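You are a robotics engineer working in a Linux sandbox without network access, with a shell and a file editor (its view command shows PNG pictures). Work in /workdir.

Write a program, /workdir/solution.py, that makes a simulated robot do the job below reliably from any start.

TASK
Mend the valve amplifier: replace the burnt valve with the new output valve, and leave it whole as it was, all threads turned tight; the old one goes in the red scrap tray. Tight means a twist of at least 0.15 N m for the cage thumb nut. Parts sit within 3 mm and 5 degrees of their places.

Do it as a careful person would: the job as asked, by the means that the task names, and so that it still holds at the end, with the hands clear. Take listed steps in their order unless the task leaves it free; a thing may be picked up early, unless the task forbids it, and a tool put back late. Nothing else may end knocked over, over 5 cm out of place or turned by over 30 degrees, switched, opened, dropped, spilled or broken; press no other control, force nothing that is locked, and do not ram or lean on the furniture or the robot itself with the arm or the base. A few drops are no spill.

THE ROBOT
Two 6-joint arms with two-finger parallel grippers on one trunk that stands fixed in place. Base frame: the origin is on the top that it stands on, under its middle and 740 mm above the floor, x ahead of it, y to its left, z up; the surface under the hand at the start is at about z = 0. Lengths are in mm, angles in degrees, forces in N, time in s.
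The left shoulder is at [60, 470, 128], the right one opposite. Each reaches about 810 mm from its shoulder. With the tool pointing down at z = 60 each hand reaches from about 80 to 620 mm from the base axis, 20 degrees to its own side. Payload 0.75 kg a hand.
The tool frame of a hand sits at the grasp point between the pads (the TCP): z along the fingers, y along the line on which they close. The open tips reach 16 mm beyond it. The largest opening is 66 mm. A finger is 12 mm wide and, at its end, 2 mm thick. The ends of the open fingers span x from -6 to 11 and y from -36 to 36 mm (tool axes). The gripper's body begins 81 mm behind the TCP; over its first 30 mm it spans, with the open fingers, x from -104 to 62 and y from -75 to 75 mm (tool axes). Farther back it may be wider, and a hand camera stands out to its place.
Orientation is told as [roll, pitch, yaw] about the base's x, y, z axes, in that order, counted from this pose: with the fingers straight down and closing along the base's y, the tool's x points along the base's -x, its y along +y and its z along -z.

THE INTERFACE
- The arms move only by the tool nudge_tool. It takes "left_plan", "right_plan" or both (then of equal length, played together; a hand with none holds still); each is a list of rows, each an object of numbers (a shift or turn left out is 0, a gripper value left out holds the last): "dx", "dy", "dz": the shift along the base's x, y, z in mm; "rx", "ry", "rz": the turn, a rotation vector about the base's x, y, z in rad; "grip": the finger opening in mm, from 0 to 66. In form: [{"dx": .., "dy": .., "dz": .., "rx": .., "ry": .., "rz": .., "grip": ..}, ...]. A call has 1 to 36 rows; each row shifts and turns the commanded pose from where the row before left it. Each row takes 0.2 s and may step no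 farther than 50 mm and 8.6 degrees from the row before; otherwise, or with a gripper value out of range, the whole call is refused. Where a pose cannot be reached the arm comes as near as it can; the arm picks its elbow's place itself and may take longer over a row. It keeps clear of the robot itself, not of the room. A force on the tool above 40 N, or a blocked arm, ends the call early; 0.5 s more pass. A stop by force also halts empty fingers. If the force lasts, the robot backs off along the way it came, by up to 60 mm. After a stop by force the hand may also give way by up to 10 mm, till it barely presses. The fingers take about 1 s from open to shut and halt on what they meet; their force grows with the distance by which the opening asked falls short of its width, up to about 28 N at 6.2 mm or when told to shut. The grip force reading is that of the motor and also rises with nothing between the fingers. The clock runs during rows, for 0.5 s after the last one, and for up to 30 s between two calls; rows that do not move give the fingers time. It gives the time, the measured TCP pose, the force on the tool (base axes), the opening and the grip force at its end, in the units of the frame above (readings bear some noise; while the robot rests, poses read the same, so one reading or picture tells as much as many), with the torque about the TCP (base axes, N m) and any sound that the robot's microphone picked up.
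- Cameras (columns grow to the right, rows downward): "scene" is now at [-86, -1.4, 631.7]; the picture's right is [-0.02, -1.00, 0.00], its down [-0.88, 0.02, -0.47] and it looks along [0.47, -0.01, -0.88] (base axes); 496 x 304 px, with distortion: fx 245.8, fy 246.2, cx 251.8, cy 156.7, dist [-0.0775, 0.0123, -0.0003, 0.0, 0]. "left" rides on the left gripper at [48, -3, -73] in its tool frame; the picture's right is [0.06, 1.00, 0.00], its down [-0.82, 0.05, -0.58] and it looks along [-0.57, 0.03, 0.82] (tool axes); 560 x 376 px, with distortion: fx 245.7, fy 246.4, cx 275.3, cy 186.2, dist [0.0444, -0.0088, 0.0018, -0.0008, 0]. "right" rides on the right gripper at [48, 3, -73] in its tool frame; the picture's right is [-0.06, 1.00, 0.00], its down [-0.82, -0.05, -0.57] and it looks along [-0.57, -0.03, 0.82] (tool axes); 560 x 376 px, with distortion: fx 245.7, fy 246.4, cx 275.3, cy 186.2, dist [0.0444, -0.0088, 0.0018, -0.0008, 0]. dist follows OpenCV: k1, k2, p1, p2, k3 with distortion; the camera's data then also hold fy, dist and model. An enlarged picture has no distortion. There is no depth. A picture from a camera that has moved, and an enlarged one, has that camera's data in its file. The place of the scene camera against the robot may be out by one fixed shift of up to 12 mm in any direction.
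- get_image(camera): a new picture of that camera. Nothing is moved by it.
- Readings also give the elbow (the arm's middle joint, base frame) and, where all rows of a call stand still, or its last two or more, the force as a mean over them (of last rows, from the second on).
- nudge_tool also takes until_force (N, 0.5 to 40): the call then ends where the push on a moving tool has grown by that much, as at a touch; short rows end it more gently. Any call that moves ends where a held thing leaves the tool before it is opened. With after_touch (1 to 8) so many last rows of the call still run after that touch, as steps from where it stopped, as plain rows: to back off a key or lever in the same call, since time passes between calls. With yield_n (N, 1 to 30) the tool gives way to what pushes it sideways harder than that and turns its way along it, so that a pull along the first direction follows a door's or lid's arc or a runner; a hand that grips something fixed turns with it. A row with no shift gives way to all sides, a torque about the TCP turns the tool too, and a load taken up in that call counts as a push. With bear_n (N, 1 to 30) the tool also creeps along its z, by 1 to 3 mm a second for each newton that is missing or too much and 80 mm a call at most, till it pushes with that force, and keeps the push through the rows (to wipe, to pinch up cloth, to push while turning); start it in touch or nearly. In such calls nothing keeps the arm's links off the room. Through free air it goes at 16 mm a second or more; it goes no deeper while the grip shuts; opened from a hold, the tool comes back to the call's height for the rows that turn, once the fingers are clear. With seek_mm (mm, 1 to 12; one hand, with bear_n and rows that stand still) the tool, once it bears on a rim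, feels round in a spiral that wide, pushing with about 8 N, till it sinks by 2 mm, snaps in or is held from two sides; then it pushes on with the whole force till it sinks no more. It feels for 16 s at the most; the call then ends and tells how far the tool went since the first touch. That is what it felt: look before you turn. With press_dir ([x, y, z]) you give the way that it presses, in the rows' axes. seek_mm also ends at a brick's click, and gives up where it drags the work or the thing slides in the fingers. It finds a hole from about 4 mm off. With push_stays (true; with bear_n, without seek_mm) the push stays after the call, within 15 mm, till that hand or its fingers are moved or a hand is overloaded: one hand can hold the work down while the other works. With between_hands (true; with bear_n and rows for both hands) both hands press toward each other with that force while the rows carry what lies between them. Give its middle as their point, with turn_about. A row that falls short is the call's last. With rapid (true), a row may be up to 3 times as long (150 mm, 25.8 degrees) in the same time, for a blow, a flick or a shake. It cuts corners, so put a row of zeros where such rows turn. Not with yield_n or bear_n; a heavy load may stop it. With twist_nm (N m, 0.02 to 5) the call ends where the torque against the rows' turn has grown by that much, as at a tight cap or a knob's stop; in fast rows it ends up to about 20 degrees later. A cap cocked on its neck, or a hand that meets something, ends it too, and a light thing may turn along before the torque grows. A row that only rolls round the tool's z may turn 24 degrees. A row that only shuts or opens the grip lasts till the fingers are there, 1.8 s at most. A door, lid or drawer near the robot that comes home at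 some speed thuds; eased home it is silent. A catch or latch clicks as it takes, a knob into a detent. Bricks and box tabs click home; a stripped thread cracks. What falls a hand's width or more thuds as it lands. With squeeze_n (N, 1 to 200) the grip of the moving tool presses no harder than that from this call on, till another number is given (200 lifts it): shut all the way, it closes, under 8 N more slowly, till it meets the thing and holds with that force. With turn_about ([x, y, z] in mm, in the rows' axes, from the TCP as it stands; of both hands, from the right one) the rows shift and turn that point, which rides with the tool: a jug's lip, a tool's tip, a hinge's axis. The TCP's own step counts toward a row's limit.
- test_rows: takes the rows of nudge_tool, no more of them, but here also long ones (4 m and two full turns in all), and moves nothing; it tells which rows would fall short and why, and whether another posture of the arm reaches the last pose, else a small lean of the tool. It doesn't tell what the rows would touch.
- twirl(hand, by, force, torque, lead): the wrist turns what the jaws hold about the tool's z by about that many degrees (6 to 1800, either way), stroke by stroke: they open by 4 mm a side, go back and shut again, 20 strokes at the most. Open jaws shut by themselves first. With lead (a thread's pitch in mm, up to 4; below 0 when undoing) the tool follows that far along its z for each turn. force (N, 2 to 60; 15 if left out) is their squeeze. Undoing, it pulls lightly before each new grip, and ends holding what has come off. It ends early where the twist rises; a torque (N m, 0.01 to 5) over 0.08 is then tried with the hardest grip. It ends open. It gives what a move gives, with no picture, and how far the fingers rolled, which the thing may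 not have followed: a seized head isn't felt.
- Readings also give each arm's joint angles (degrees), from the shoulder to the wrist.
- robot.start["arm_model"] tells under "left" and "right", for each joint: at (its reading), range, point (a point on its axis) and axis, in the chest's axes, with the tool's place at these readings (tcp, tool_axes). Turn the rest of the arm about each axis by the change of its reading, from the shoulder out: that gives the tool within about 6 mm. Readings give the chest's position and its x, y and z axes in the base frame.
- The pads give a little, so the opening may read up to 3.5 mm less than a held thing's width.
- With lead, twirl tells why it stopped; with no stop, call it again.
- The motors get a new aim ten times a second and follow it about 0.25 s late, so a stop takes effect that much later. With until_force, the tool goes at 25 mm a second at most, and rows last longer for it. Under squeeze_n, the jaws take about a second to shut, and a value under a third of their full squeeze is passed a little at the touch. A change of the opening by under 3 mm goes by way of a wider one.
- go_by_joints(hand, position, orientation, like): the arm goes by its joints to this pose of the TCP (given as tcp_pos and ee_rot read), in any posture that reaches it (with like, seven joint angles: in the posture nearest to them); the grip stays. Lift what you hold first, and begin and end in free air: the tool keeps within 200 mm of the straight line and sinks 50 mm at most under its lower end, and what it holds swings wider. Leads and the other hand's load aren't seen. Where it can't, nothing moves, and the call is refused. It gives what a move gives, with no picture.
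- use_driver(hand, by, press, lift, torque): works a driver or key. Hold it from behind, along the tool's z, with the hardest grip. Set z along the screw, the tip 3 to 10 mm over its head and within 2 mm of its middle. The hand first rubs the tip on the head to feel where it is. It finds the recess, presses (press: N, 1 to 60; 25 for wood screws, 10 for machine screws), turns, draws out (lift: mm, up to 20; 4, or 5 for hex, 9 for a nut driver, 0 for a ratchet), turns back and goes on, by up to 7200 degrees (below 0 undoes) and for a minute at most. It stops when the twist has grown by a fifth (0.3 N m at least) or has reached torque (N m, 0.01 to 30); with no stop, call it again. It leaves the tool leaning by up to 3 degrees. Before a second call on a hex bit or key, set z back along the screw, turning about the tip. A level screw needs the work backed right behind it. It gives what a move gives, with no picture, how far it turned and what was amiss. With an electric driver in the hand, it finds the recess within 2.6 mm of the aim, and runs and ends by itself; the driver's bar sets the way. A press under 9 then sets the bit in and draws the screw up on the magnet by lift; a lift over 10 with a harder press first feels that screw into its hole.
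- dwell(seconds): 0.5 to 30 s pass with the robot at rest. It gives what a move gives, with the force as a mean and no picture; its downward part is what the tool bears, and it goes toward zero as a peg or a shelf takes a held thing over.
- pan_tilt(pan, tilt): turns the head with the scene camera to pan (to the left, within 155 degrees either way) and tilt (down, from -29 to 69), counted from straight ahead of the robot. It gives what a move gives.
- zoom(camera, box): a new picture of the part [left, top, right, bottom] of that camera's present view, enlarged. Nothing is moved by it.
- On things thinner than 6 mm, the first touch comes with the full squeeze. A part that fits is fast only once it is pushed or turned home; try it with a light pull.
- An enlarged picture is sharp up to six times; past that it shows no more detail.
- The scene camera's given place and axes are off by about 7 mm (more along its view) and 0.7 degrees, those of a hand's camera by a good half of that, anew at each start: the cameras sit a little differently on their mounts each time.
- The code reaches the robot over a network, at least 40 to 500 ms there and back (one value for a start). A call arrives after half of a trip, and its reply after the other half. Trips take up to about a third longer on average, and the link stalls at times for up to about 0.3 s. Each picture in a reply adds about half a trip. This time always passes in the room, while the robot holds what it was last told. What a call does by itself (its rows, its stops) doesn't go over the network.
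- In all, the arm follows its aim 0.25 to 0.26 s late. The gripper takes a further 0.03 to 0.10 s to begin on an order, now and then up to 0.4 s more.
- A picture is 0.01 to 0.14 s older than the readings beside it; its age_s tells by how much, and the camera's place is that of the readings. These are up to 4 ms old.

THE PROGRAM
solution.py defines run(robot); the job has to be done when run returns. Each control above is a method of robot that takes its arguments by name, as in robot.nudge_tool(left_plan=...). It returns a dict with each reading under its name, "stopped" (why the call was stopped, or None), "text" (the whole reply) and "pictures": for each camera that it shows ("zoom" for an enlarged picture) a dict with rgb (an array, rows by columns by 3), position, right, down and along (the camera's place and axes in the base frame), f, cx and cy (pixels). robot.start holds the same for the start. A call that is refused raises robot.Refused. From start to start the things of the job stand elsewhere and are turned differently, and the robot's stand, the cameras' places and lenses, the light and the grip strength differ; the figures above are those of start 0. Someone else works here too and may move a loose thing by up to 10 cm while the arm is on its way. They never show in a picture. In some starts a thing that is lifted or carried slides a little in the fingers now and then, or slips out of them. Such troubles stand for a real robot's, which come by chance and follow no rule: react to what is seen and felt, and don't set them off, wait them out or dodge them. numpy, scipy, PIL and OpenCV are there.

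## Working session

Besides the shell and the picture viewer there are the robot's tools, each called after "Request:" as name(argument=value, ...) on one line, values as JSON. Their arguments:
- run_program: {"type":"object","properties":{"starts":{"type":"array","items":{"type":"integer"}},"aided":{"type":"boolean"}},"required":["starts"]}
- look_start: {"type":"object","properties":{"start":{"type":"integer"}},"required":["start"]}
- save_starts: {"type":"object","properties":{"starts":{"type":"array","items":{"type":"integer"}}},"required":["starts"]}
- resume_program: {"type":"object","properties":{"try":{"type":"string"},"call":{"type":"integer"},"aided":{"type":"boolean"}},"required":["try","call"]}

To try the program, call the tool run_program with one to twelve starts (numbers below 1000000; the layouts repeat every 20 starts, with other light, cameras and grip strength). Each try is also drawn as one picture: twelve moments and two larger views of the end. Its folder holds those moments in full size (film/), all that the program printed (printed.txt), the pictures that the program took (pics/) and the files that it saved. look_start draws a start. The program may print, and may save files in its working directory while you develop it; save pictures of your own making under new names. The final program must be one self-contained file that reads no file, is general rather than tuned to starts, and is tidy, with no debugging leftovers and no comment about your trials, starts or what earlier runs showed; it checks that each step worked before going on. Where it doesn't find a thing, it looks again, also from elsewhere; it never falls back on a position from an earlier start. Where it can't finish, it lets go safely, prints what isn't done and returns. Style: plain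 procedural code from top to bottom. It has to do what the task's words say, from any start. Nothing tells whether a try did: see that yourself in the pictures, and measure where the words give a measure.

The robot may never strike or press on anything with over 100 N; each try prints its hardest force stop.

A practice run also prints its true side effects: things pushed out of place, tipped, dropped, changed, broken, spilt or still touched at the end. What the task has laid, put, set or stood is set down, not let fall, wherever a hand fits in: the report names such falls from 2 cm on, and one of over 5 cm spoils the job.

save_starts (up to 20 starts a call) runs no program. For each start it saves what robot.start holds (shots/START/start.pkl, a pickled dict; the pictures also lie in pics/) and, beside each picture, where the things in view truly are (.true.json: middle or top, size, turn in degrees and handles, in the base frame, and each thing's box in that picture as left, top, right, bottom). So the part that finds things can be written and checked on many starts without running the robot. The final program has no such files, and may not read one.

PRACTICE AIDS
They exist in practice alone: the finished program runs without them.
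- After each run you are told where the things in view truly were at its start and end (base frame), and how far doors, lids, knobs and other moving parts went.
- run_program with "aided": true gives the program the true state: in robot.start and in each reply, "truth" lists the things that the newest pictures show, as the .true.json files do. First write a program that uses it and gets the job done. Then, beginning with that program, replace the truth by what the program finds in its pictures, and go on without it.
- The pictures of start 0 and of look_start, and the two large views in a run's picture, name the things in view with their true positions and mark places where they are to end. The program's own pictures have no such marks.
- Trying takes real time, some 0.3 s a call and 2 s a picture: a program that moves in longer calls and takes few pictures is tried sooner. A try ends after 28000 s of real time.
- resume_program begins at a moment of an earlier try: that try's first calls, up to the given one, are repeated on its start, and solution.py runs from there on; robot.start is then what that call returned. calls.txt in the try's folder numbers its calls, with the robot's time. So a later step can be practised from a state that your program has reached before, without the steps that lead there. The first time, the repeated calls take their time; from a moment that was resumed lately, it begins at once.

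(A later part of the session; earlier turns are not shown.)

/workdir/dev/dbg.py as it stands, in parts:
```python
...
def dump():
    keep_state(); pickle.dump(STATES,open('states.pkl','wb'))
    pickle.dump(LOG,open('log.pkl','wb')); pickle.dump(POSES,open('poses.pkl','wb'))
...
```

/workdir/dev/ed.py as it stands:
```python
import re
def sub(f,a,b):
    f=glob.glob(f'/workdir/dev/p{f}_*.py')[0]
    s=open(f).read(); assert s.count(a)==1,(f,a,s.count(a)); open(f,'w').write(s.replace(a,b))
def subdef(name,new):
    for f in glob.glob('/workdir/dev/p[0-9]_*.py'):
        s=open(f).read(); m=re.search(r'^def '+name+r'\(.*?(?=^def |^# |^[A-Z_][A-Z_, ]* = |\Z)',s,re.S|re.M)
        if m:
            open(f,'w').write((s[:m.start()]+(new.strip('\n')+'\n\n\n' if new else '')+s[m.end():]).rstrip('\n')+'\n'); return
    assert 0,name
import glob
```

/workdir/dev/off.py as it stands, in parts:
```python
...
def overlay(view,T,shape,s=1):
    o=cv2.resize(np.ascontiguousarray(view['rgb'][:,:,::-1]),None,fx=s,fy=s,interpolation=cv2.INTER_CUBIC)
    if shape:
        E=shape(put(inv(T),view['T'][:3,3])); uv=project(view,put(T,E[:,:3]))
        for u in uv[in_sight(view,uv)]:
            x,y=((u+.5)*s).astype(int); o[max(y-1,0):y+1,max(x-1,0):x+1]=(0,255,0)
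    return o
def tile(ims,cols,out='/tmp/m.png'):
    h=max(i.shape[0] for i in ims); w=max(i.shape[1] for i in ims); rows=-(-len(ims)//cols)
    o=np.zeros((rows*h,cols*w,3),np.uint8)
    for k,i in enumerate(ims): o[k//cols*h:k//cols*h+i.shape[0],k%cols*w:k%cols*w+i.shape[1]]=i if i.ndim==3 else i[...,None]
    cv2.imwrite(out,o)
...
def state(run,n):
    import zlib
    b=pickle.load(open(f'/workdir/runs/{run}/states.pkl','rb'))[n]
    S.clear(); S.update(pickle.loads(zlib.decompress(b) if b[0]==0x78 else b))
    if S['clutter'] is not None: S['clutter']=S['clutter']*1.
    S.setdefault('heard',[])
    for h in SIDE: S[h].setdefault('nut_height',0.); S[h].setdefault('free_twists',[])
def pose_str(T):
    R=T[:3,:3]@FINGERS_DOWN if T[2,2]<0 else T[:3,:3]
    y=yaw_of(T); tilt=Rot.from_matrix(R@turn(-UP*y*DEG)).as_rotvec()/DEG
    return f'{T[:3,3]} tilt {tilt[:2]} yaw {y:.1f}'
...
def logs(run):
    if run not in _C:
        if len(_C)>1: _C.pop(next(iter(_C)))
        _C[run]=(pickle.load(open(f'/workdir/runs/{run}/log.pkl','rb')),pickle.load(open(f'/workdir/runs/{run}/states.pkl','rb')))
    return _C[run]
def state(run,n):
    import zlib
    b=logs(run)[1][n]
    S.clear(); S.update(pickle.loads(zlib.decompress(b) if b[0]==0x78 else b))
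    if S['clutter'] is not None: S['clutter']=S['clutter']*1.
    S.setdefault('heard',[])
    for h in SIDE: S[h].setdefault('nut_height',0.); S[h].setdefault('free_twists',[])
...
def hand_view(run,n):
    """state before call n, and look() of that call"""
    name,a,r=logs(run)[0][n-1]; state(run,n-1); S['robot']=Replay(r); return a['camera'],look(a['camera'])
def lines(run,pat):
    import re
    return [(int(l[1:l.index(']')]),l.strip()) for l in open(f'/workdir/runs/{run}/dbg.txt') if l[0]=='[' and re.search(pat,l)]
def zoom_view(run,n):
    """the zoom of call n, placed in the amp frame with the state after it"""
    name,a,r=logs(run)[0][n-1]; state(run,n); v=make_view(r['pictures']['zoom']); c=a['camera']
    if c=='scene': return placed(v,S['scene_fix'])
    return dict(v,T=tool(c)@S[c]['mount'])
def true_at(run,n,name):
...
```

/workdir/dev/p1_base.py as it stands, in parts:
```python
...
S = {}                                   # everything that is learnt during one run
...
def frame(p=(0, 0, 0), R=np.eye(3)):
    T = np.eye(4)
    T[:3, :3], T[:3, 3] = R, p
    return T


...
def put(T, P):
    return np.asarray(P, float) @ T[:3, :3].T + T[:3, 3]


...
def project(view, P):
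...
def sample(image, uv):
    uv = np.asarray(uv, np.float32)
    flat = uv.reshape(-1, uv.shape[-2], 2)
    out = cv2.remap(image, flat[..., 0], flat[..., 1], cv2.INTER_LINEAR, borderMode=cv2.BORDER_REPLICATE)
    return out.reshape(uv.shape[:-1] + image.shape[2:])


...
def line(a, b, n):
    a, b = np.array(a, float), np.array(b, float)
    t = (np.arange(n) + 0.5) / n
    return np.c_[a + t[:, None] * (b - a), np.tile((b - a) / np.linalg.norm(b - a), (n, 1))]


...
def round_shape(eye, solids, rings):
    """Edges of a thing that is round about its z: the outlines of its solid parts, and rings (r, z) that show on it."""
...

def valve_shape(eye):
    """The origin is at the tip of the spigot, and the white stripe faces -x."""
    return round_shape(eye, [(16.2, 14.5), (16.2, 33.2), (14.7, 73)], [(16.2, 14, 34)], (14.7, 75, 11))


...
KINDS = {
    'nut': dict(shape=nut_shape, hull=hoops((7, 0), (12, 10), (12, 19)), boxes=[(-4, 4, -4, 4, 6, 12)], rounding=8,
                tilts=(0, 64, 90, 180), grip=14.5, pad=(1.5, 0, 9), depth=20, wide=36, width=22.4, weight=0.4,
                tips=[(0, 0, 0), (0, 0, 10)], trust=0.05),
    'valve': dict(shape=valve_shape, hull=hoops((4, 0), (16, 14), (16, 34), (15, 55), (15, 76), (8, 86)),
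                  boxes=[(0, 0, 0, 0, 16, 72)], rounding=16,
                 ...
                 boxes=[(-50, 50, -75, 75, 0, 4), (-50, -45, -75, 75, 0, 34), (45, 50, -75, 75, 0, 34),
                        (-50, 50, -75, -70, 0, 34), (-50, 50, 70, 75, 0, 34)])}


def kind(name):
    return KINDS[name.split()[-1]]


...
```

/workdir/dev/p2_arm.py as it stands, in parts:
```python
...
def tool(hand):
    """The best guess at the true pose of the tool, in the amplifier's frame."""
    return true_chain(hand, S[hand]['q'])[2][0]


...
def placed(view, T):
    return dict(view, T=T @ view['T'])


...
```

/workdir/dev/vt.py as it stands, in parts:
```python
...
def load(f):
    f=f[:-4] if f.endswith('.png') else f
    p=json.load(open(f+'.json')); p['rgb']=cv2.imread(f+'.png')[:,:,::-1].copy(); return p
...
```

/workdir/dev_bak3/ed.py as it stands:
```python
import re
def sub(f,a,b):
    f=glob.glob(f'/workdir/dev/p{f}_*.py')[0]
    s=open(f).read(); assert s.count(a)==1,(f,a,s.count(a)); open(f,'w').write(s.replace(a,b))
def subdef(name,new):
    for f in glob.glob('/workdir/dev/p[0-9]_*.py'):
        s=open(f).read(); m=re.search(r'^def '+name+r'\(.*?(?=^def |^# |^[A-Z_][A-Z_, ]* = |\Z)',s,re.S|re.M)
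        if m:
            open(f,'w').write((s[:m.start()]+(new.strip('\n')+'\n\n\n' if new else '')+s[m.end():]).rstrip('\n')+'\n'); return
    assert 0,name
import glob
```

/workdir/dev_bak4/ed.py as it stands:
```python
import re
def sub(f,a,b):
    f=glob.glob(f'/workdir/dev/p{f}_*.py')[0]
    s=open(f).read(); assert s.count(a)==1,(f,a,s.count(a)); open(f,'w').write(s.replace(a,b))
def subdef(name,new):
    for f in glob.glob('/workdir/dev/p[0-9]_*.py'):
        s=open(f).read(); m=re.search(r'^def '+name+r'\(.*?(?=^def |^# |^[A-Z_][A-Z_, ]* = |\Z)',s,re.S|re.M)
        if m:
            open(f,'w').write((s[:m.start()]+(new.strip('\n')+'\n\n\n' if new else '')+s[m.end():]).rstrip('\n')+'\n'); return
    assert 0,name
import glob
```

View /tmp/m.png

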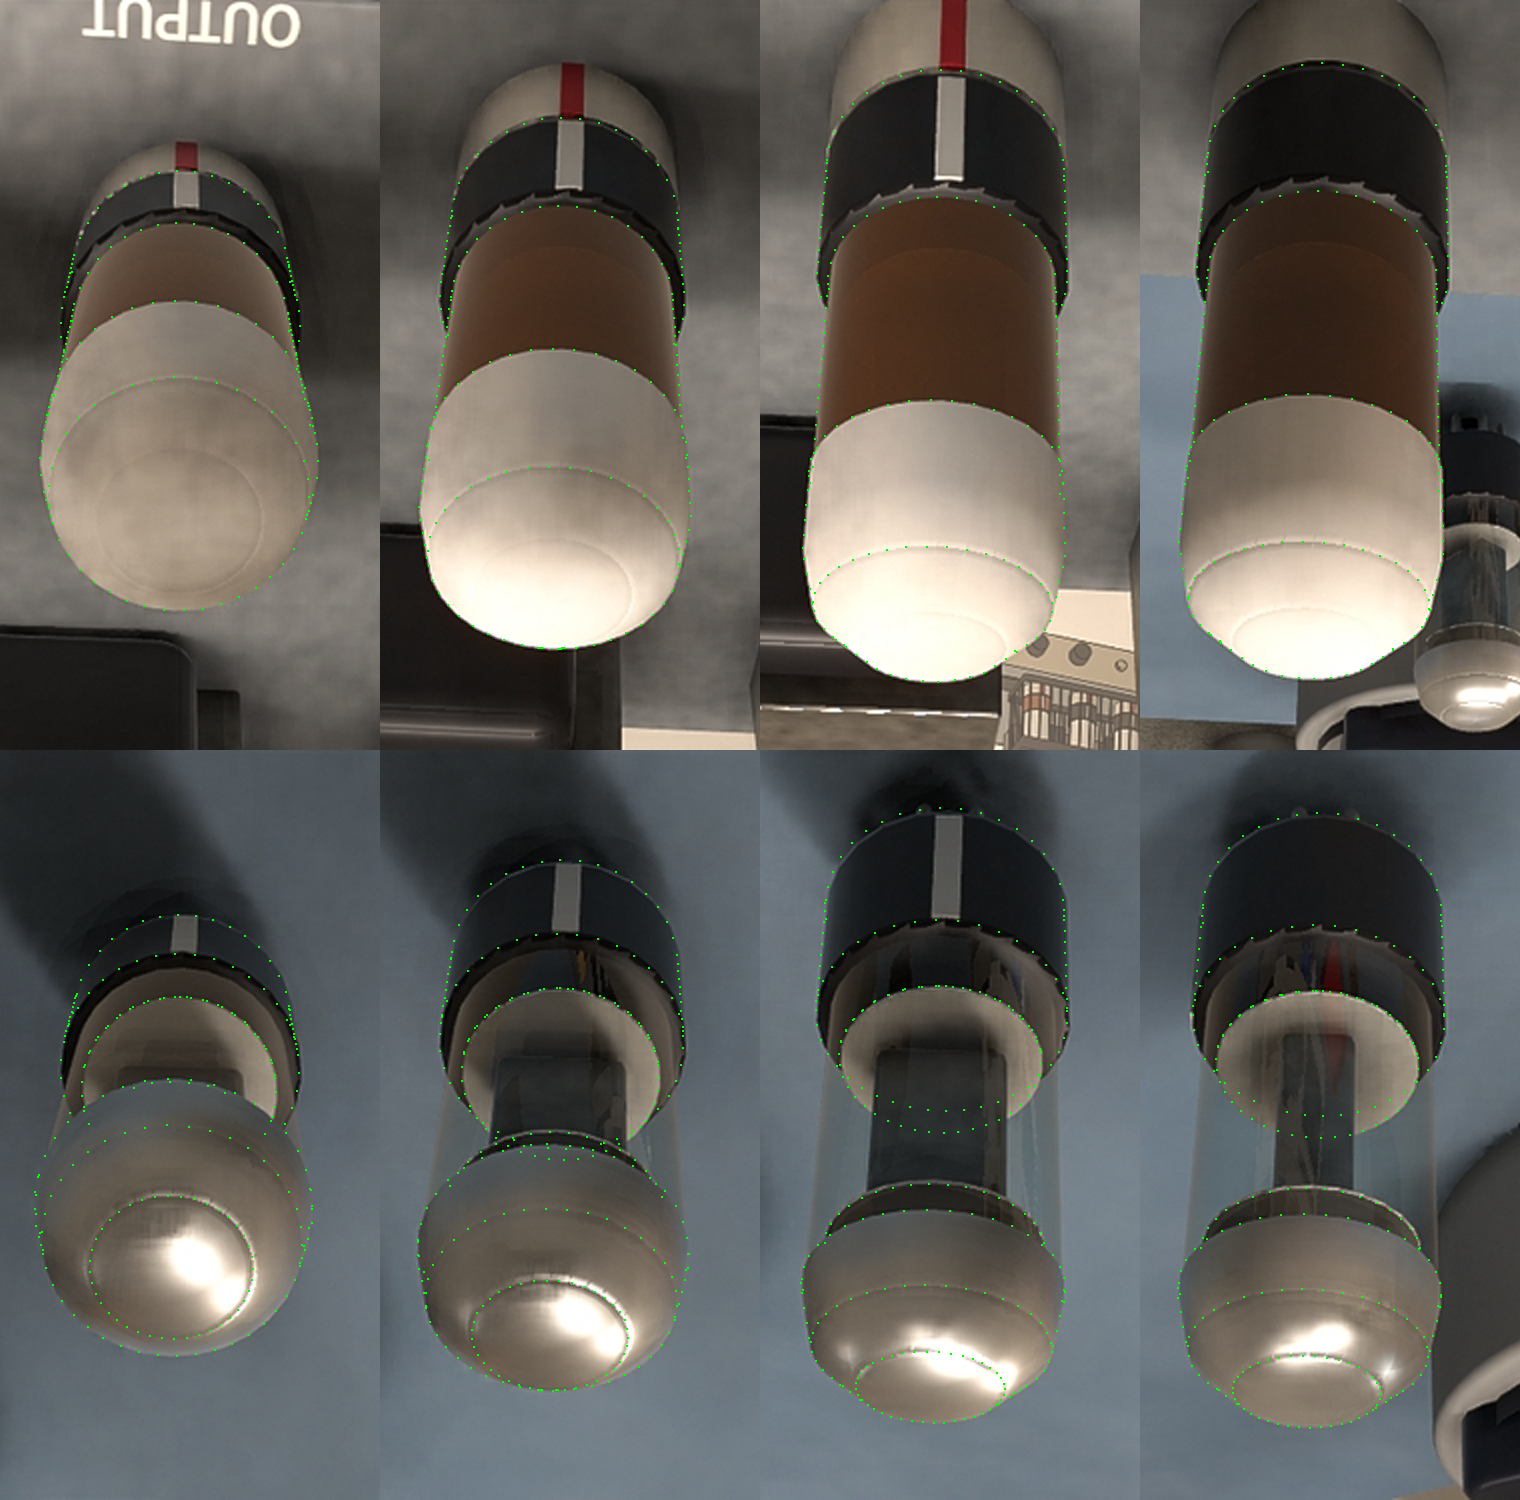

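```bash
cd /workdir; cat > /tmp/e.py <<'E'
exec(open('/workdir/dev/ed.py').read())
subdef('valve_shape','''
VALVE_BASE, VALVE_TOP = [(15.9, 14), (15.9, 33)], [(14.75, 74), (13.2, 81), (8.05, 85.7)]


def valve_shape(eye):
    """The origin is at the tip of the spigot, and the white stripe faces -x. Two discs show through the glass."""
    return round_shape(eye, [VALVE_BASE, [(12.6, 68), (14.75, 72.9)] + VALVE_TOP],
                       [(15.9, 33), (14.4, 33.7), (12.6, 39.65), (12.6, 68), (14.75, 72.9), (8.05, 85.7)])


def burnt_shape(eye):
    """The glass of the burnt valve is brown, under a long white top."""
    return round_shape(eye, [VALVE_BASE, [(14.4, 33.7), (14.4, 63.75)], [(14.75, 63.75)] + VALVE_TOP],
                       [(14.4, 33.7), (14.75, 63.75)])
''')
sub(1,'''                        (-50, 50, -75, -70, 0, 34), (-50, 50, 70, 75, 0, 34)])}
''','''                        (-50, 50, -75, -70, 0, 34), (-50, 50, 70, 75, 0, 34)])}
KINDS['burnt valve'] = dict(KINDS['valve'], shape=burnt_shape)
''')
sub(1,"    return KINDS[name.split()[-1]]","    return KINDS.get(name) or KINDS[name.split()[-1]]")
E
python3 /tmp/e.py; cat > /tmp/a.py <<'E'
exec(open('/workdir/dev/off.py').read())
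ims=[]
for run,n0 in (('024_start1',140),('024_start3',700),('024_start4',330),('024_start5',430),('024_start6',160),('024_start9',150),('024_start18',150),('024_start2',280),('024_start15',58)):
    L=logs(run)[0]
    n=next(i+1 for i in range(n0,len(L)) if L[i][0]=='get_image' and L[i][1]['camera']=='scene') if run!='024_start15' else [i+1 for i in range(len(L)) if L[i][0]=='get_image' and L[i][1]['camera']=='scene'][-1]
    print(run,n); ims.append(cv2.resize(L[n-1][2]['pictures']['scene']['rgb'][:,:,::-1],None,fx=1.33,fy=1.33,interpolation=cv2.INTER_CUBIC))
tile(ims,3)
E
rm -f /tmp/m.png; python3 /tmp/a.py
```

```text
024_start1 214
024_start3 782
024_start4 337
024_start5 436
024_start6 164
024_start9 160
024_start18 154
024_start2 281
024_start15 9
```

View /tmp/m.png

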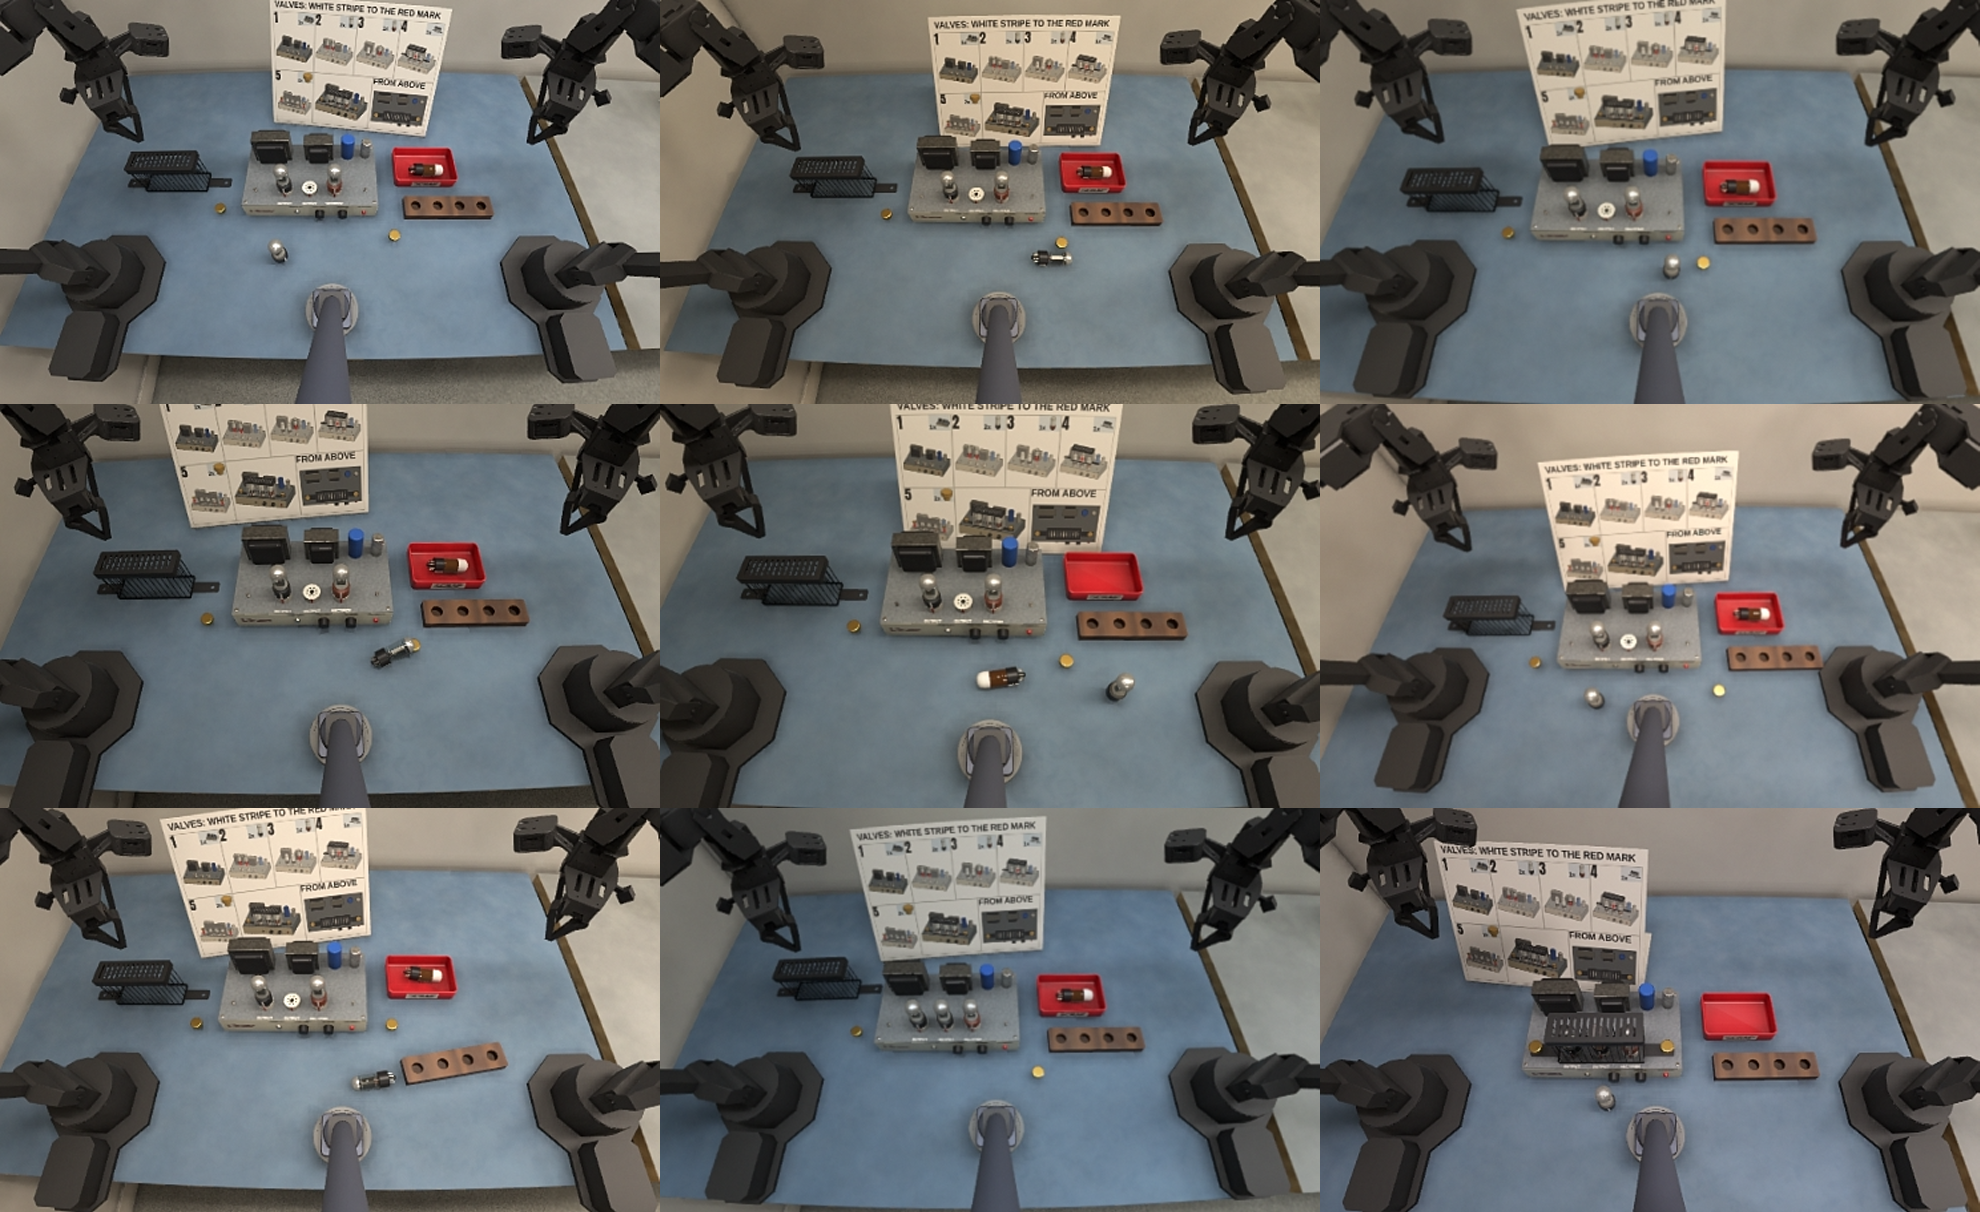

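```bash
cd /workdir; cat > /tmp/a.py <<'E'
exec(open('/workdir/dev/off.py').read())
ims=[]
for run in ('024_start6','024_start1','024_start9'):
    for n,l in lines(run,'tray at')[:1]:
        print(run,l); v=zoom_view(run,n); state(run,n+2); T=S['at']['tray']; print(pose_str(T),true_at(run,n,'scrap tray'))
        ims.append(overlay(v,T,tray_shape,1))
    for n,l in lines(run,'sight tray')[:2]:
        print(run,l); h,v=hand_view(run,n); state(run,n); T=S['at']['tray']; print(pose_str(T))
        ims.append(overlay(placed(v,tool(h)),T,tray_shape,1))
    while len(ims)%3: ims.append(ims[-1]*0)
tile(ims,3)
E
rm -f /tmp/m.png; python3 /tmp/a.py
```

```text
024_start6 [10] tray at [ 104. -280.    0.] score 0.88 n 120 x [-2.    0.65 -0.61] [ 0.38  2.04 -0.02]
[  90.14 -275.35   -0.6 ] tilt [0.38 2.04] yaw -0.0 [([93.0, -275.0, 17.0], -90.0, 0)]
024_start6 [316] sight tray score 0.76 n 46 x [ 0.93  3.1  -2.7 ] [-0.21 -0.08 -0.15]
[  90.95 -272.53   -3.28] tilt [0.05 2.13] yaw 0.0
024_start1 [10] tray at [ 104. -280.    0.] score 0.93 n 120 x [-2.    0.32 -0.61] [ 0.19  2.01 -0.02]
[  90.14 -275.73   -0.6 ] tilt [0.19 2.01] yaw -0.0 [([93.0, -275.0, 17.0], -90.0, 0)]
024_start1 [123] sight tray score 0.81 n 71 x [ 5.05  0.35 -0.78] [-0.14 -0.4   0.39]
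[  95.36 -275.46   -1.38] tilt [0.02 1.64] yaw 0.3
024_start1 [284] sight tray score 0.80 n 73 x [ 5.12  2.73 -1.41] [-0.25  0.14 -0.8 ]
[  94.84 -273.07   -1.95] tilt [-0.1   2.33] yaw -0.8
024_start9 [10] tray at [ 100. -280.    0.] score 0.75 n 120 x [-0.65  0.79 -0.4 ] [ 0.62  1.61 -0.36]
[  90.65 -275.14   -0.39] tilt [0.62 1.61] yaw -0.4 [([93.0, -275.0, 17.0], -90.0, 0)]
024_start9 [146] sight tray score 0.73 n 66 x [ 1.42 -2.36 -2.  ] [-0.15 -0.07  0.13]
[  92.03 -277.6    -2.39] tilt [0.41 1.66] yaw -0.2
024_start9 [293] sight tray score 0.81 n 70 x [ 0.65 -0.04 -0.84] [ 0.27 -0.16 -0.34]
[  92.92 -274.67   -1.07] tilt [1.09 0.1 ] yaw -0.0
```

View /tmp/m.png

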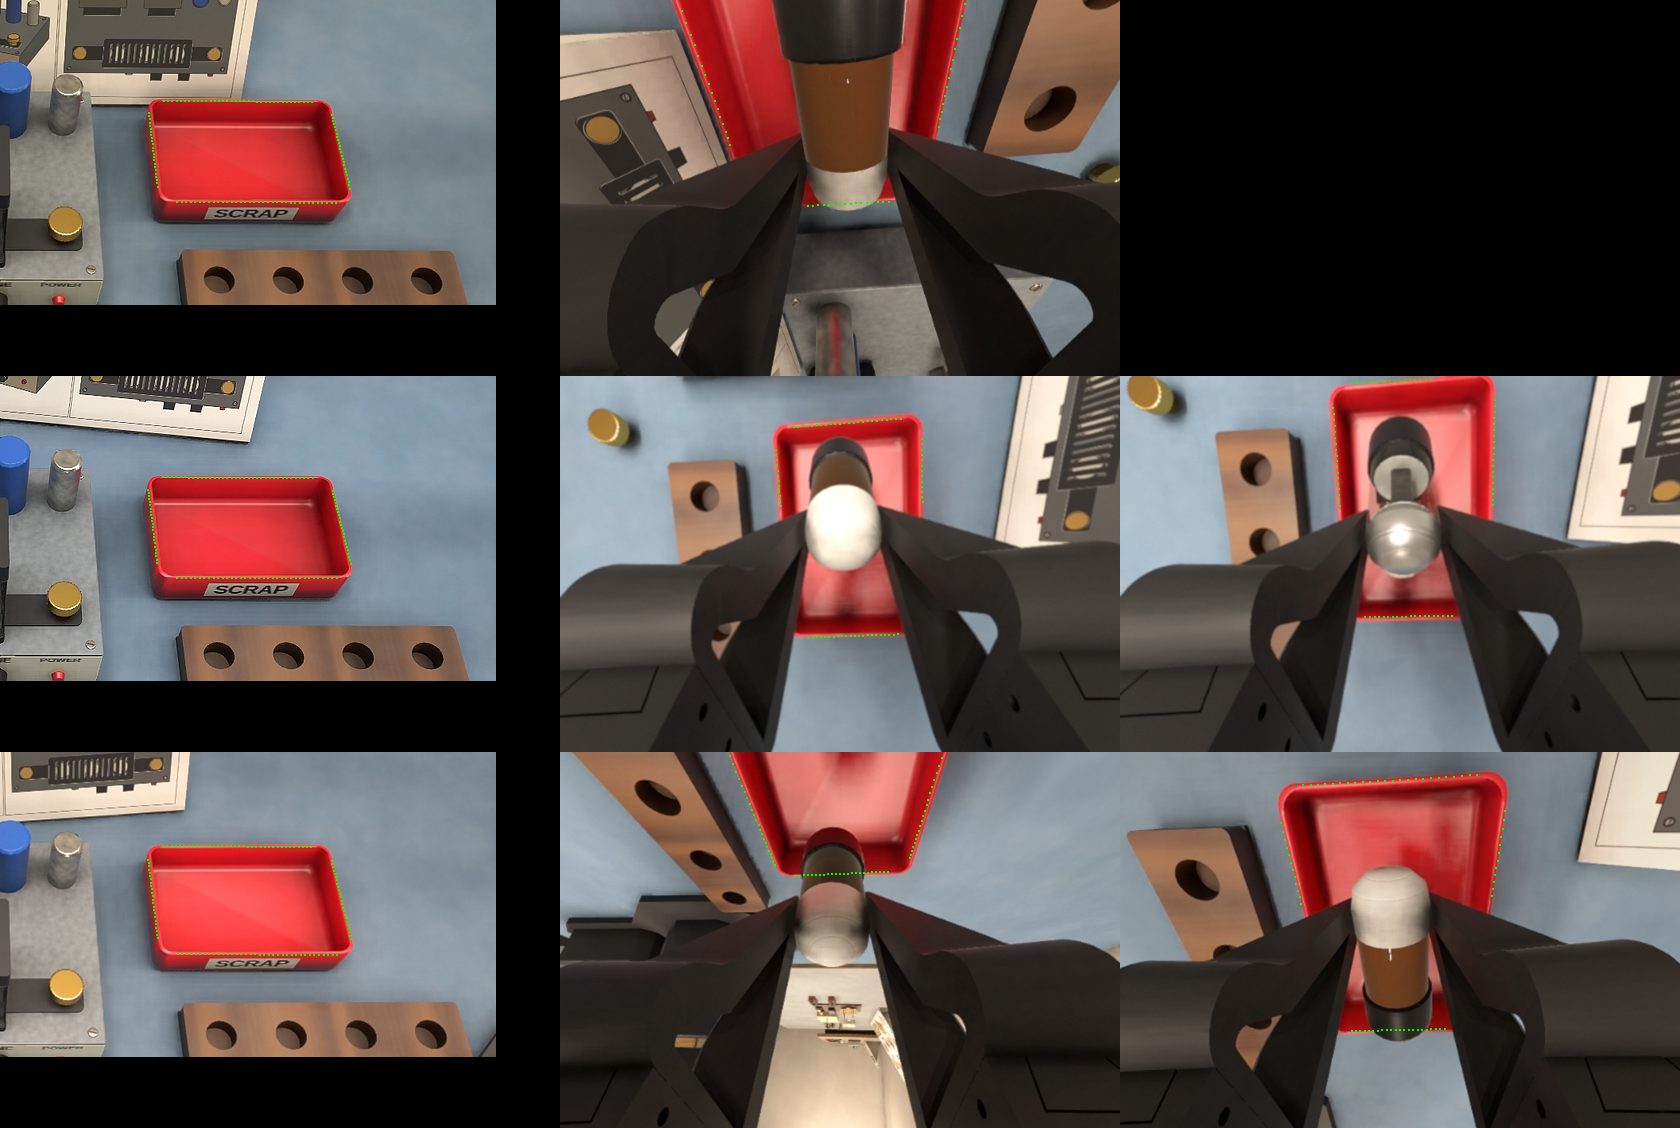

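```bash
cd /workdir; cat > /tmp/a.py <<'E'
exec(open('/workdir/dev/off.py').read())
V=[]
for run in ('024_start6','024_start1','024_start9','024_start2','024_start15','024_start8','024_start7'):
    for n,l in lines(run,'tray at')[:1]:
        v=zoom_view(run,n); V.append(v)
pickle.dump(V,open('/tmp/TV.pkl','wb'))
T=frame((93.3,-275,0))
def scan(mk,vals):
    out=[]
    for v in V:
        g=cv2.GaussianBlur(v['im'],(0,0),.5); G=np.hypot(cv2.Sobel(g,-1,1,0),cv2.Sobel(g,-1,0,1)).sum(2)
        r=np.array([sample(G,project(v,put(T,mk(a)[:,:3]))[None]).mean() for a in vals])
        pk=[i for i in range(1,len(r)-1) if r[i]>r[i-1] and r[i]>=r[i+1] and r[i]>.25*r.max()]
        out.append([round(float(vals[i]),1) for i in pk])
    return out
print('far x',scan(lambda a:line((a,-60,34),(a,60,34),40),np.arange(42,60,.1)))
print('near x',scan(lambda a:line((-a,-60,34),(-a,60,34),40),np.arange(42,60,.1)))
print('near bottom',scan(lambda a:line((-a,-60,0),(-a,60,0),40),np.arange(42,60,.1)))
print('left y',scan(lambda a:line((-35,a,34),(35,a,34),40),np.arange(68,85,.1)))
print('left bottom',scan(lambda a:line((-35,a,0),(35,a,0),40),np.arange(68,85,.1)))
print('right y',scan(lambda a:line((-35,-a,34),(35,-a,34),40),np.arange(68,85,.1)))
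E
python3 /tmp/a.py; python3 - <<'E'
import json
for t in json.load(open('/workdir/shots/0/pics/000_scene.true.json')) if 0 else []: print(t)
E
ls shots/0 shots/0/pics; python3 -c "
import json,glob
d=json.load(open(glob.glob('/workdir/shots/0/**/*scene*.true.json',recursive=True)[0]))
for t in (d if isinstance(d,list) else d['things']): print(t)"
```

```text
far x [[45.7, 48.3, 51.3], [45.7, 48.8], [46.3, 48.5], [46.2, 48.8], [46.5, 49.3], [46.3, 48.8], [46.1, 49.0]]
near x [[48.6, 51.0, 55.4, 57.4, 59.2], [48.6, 51.4, 55.9, 57.8, 59.6], [48.4, 50.7, 54.1, 56.0, 59.1], [48.4, 50.8, 54.4, 56.8, 58.2, 59.4], [48.5, 50.4, 54.3, 56.1, 57.8, 59.5], [48.5, 50.8, 54.6, 56.8, 58.2, 59.8], [48.5, 50.9, 54.3, 56.0, 57.6, 59.3]]
near bottom [[42.1, 44.5, 44.7, 46.0, 50.8], [43.0, 43.5, 45.6, 48.4, 51.1], [43.6, 47.2, 50.0], [43.9, 46.5, 50.1], [43.7, 45.7, 46.0, 47.1, 50.5], [43.0, 46.6, 50.3], [42.4, 44.1, 47.6, 50.2]]
left y [[71.7, 74.2, 76.8, 84.5], [71.5, 74.1, 76.6, 84.6], [71.7, 74.3, 77.3, 84.3], [69.3, 71.8, 74.3, 76.4, 82.9], [69.9, 71.9, 74.2, 76.5], [71.5, 74.2, 77.7], [71.7, 74.2, 79.5, 83.3]]
left bottom [[70.1, 76.8], [70.0, 76.9], [69.7, 76.9], [68.6, 71.1, 77.6], [68.4, 71.1, 77.5], [70.0, 71.9, 76.6], [68.8, 72.7, 76.0]]
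right y [[73.1, 74.9], [73.5, 75.3], [73.0, 75.0], [73.0, 75.0], [72.9, 75.0], [73.2, 75.1], [73.2, 75.0]]
shots/0:
pics
start.pkl

shots/0/pics:
000_left.json
000_left.png
000_left.true.json
000_right.json
000_right.png
000_right.true.json
000_scene.json
000_scene.png
000_scene.true.json
{'name': 'valve cage', 'centre': [252.0, 50.0, 104.0], 'size': [272.0, 54.0, 96.0], 'yaw': -90.0, 'tilt': 0, 'foot_top_z': [56.0, 152.0], 'box': [183, 119, 285, 159]}
{'name': 'output valve', 'centre': [252.0, 104.0, 100.0], 'size': [32.0, 32.0, 86.0], 'yaw': -90.0, 'tilt': 0, 'foot_top_z': [57.0, 143.0], 'box': [206, 129, 219, 152]}
{'name': 'output valve', 'centre': [135.0, -181.0, 43.0], 'size': [32.0, 32.0, 86.0], 'yaw': 143.0, 'tilt': 0, 'foot_top_z': [0.0, 86.0], 'box': [317, 179, 335, 199]}
{'name': 'rectifier valve', 'centre': [252.0, -4.0, 100.0], 'size': [32.0, 32.0, 86.0], 'yaw': -90.0, 'tilt': 0, 'foot_top_z': [57.0, 143.0], 'box': [248, 127, 261, 151]}
{'name': 'cage thumb nut', 'centre': [252.0, 172.0, 68.0], 'size': [24.0, 24.0, 19.0], 'yaw': -90.0, 'tilt': 0, 'foot_top_z': [58.0, 77.0], 'box': [182, 143, 192, 152]}
{'name': 'cage thumb nut', 'centre': [252.0, -72.0, 68.0], 'size': [24.0, 24.0, 19.0], 'yaw': -90.0, 'tilt': 0, 'foot_top_z': [58.0, 77.0], 'box': [275, 140, 285, 149]}
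{'name': 'burnt valve', 'centre': [252.0, 50.0, 100.0], 'size': [32.0, 32.0, 86.0], 'yaw': -90.0, 'tilt': 0, 'foot_top_z': [57.0, 143.0], 'box': [226, 128, 240, 151]}
{'name': 'red scrap tray', 'top': [345.0, -225.0, 4.0], 'size': [144.0, 94.0], 'yaw': -90.0}
{'name': 'amplifier chassis', 'centre': [293.0, 50.0, 62.0], 'size': [300.0, 184.0, 124.0], 'yaw': -90.0, 'tilt': 0, 'foot_top_z': [0.0, 124.0], 'box': [177, 99, 292, 172]}
{'name': 'scrap tray', 'centre': [345.0, -225.0, 17.0], 'size': [150.0, 100.0, 34.0], 'yaw': -90.0, 'tilt': 0, 'foot_top_z': [0.0, 34.0], 'box': [300, 109, 355, 143]}
{'name': 'valve holder', 'centre': [235.0, -270.0, 10.0], 'size': [52.0, 208.0, 20.0], 'yaw': 0.0, 'tilt': 0, 'foot_top_z': [0.0, 20.0], 'box': [310, 149, 387, 170]}
{'name': 'leaflet', 'centre': [595.0, 81.0, 133.0], 'size': [420.0, 193.0, 265.0], 'yaw': -95.0, 'tilt': 0, 'foot_top_z': [0.0, 265.0], 'box': [148, -11, 298, 97]}
```

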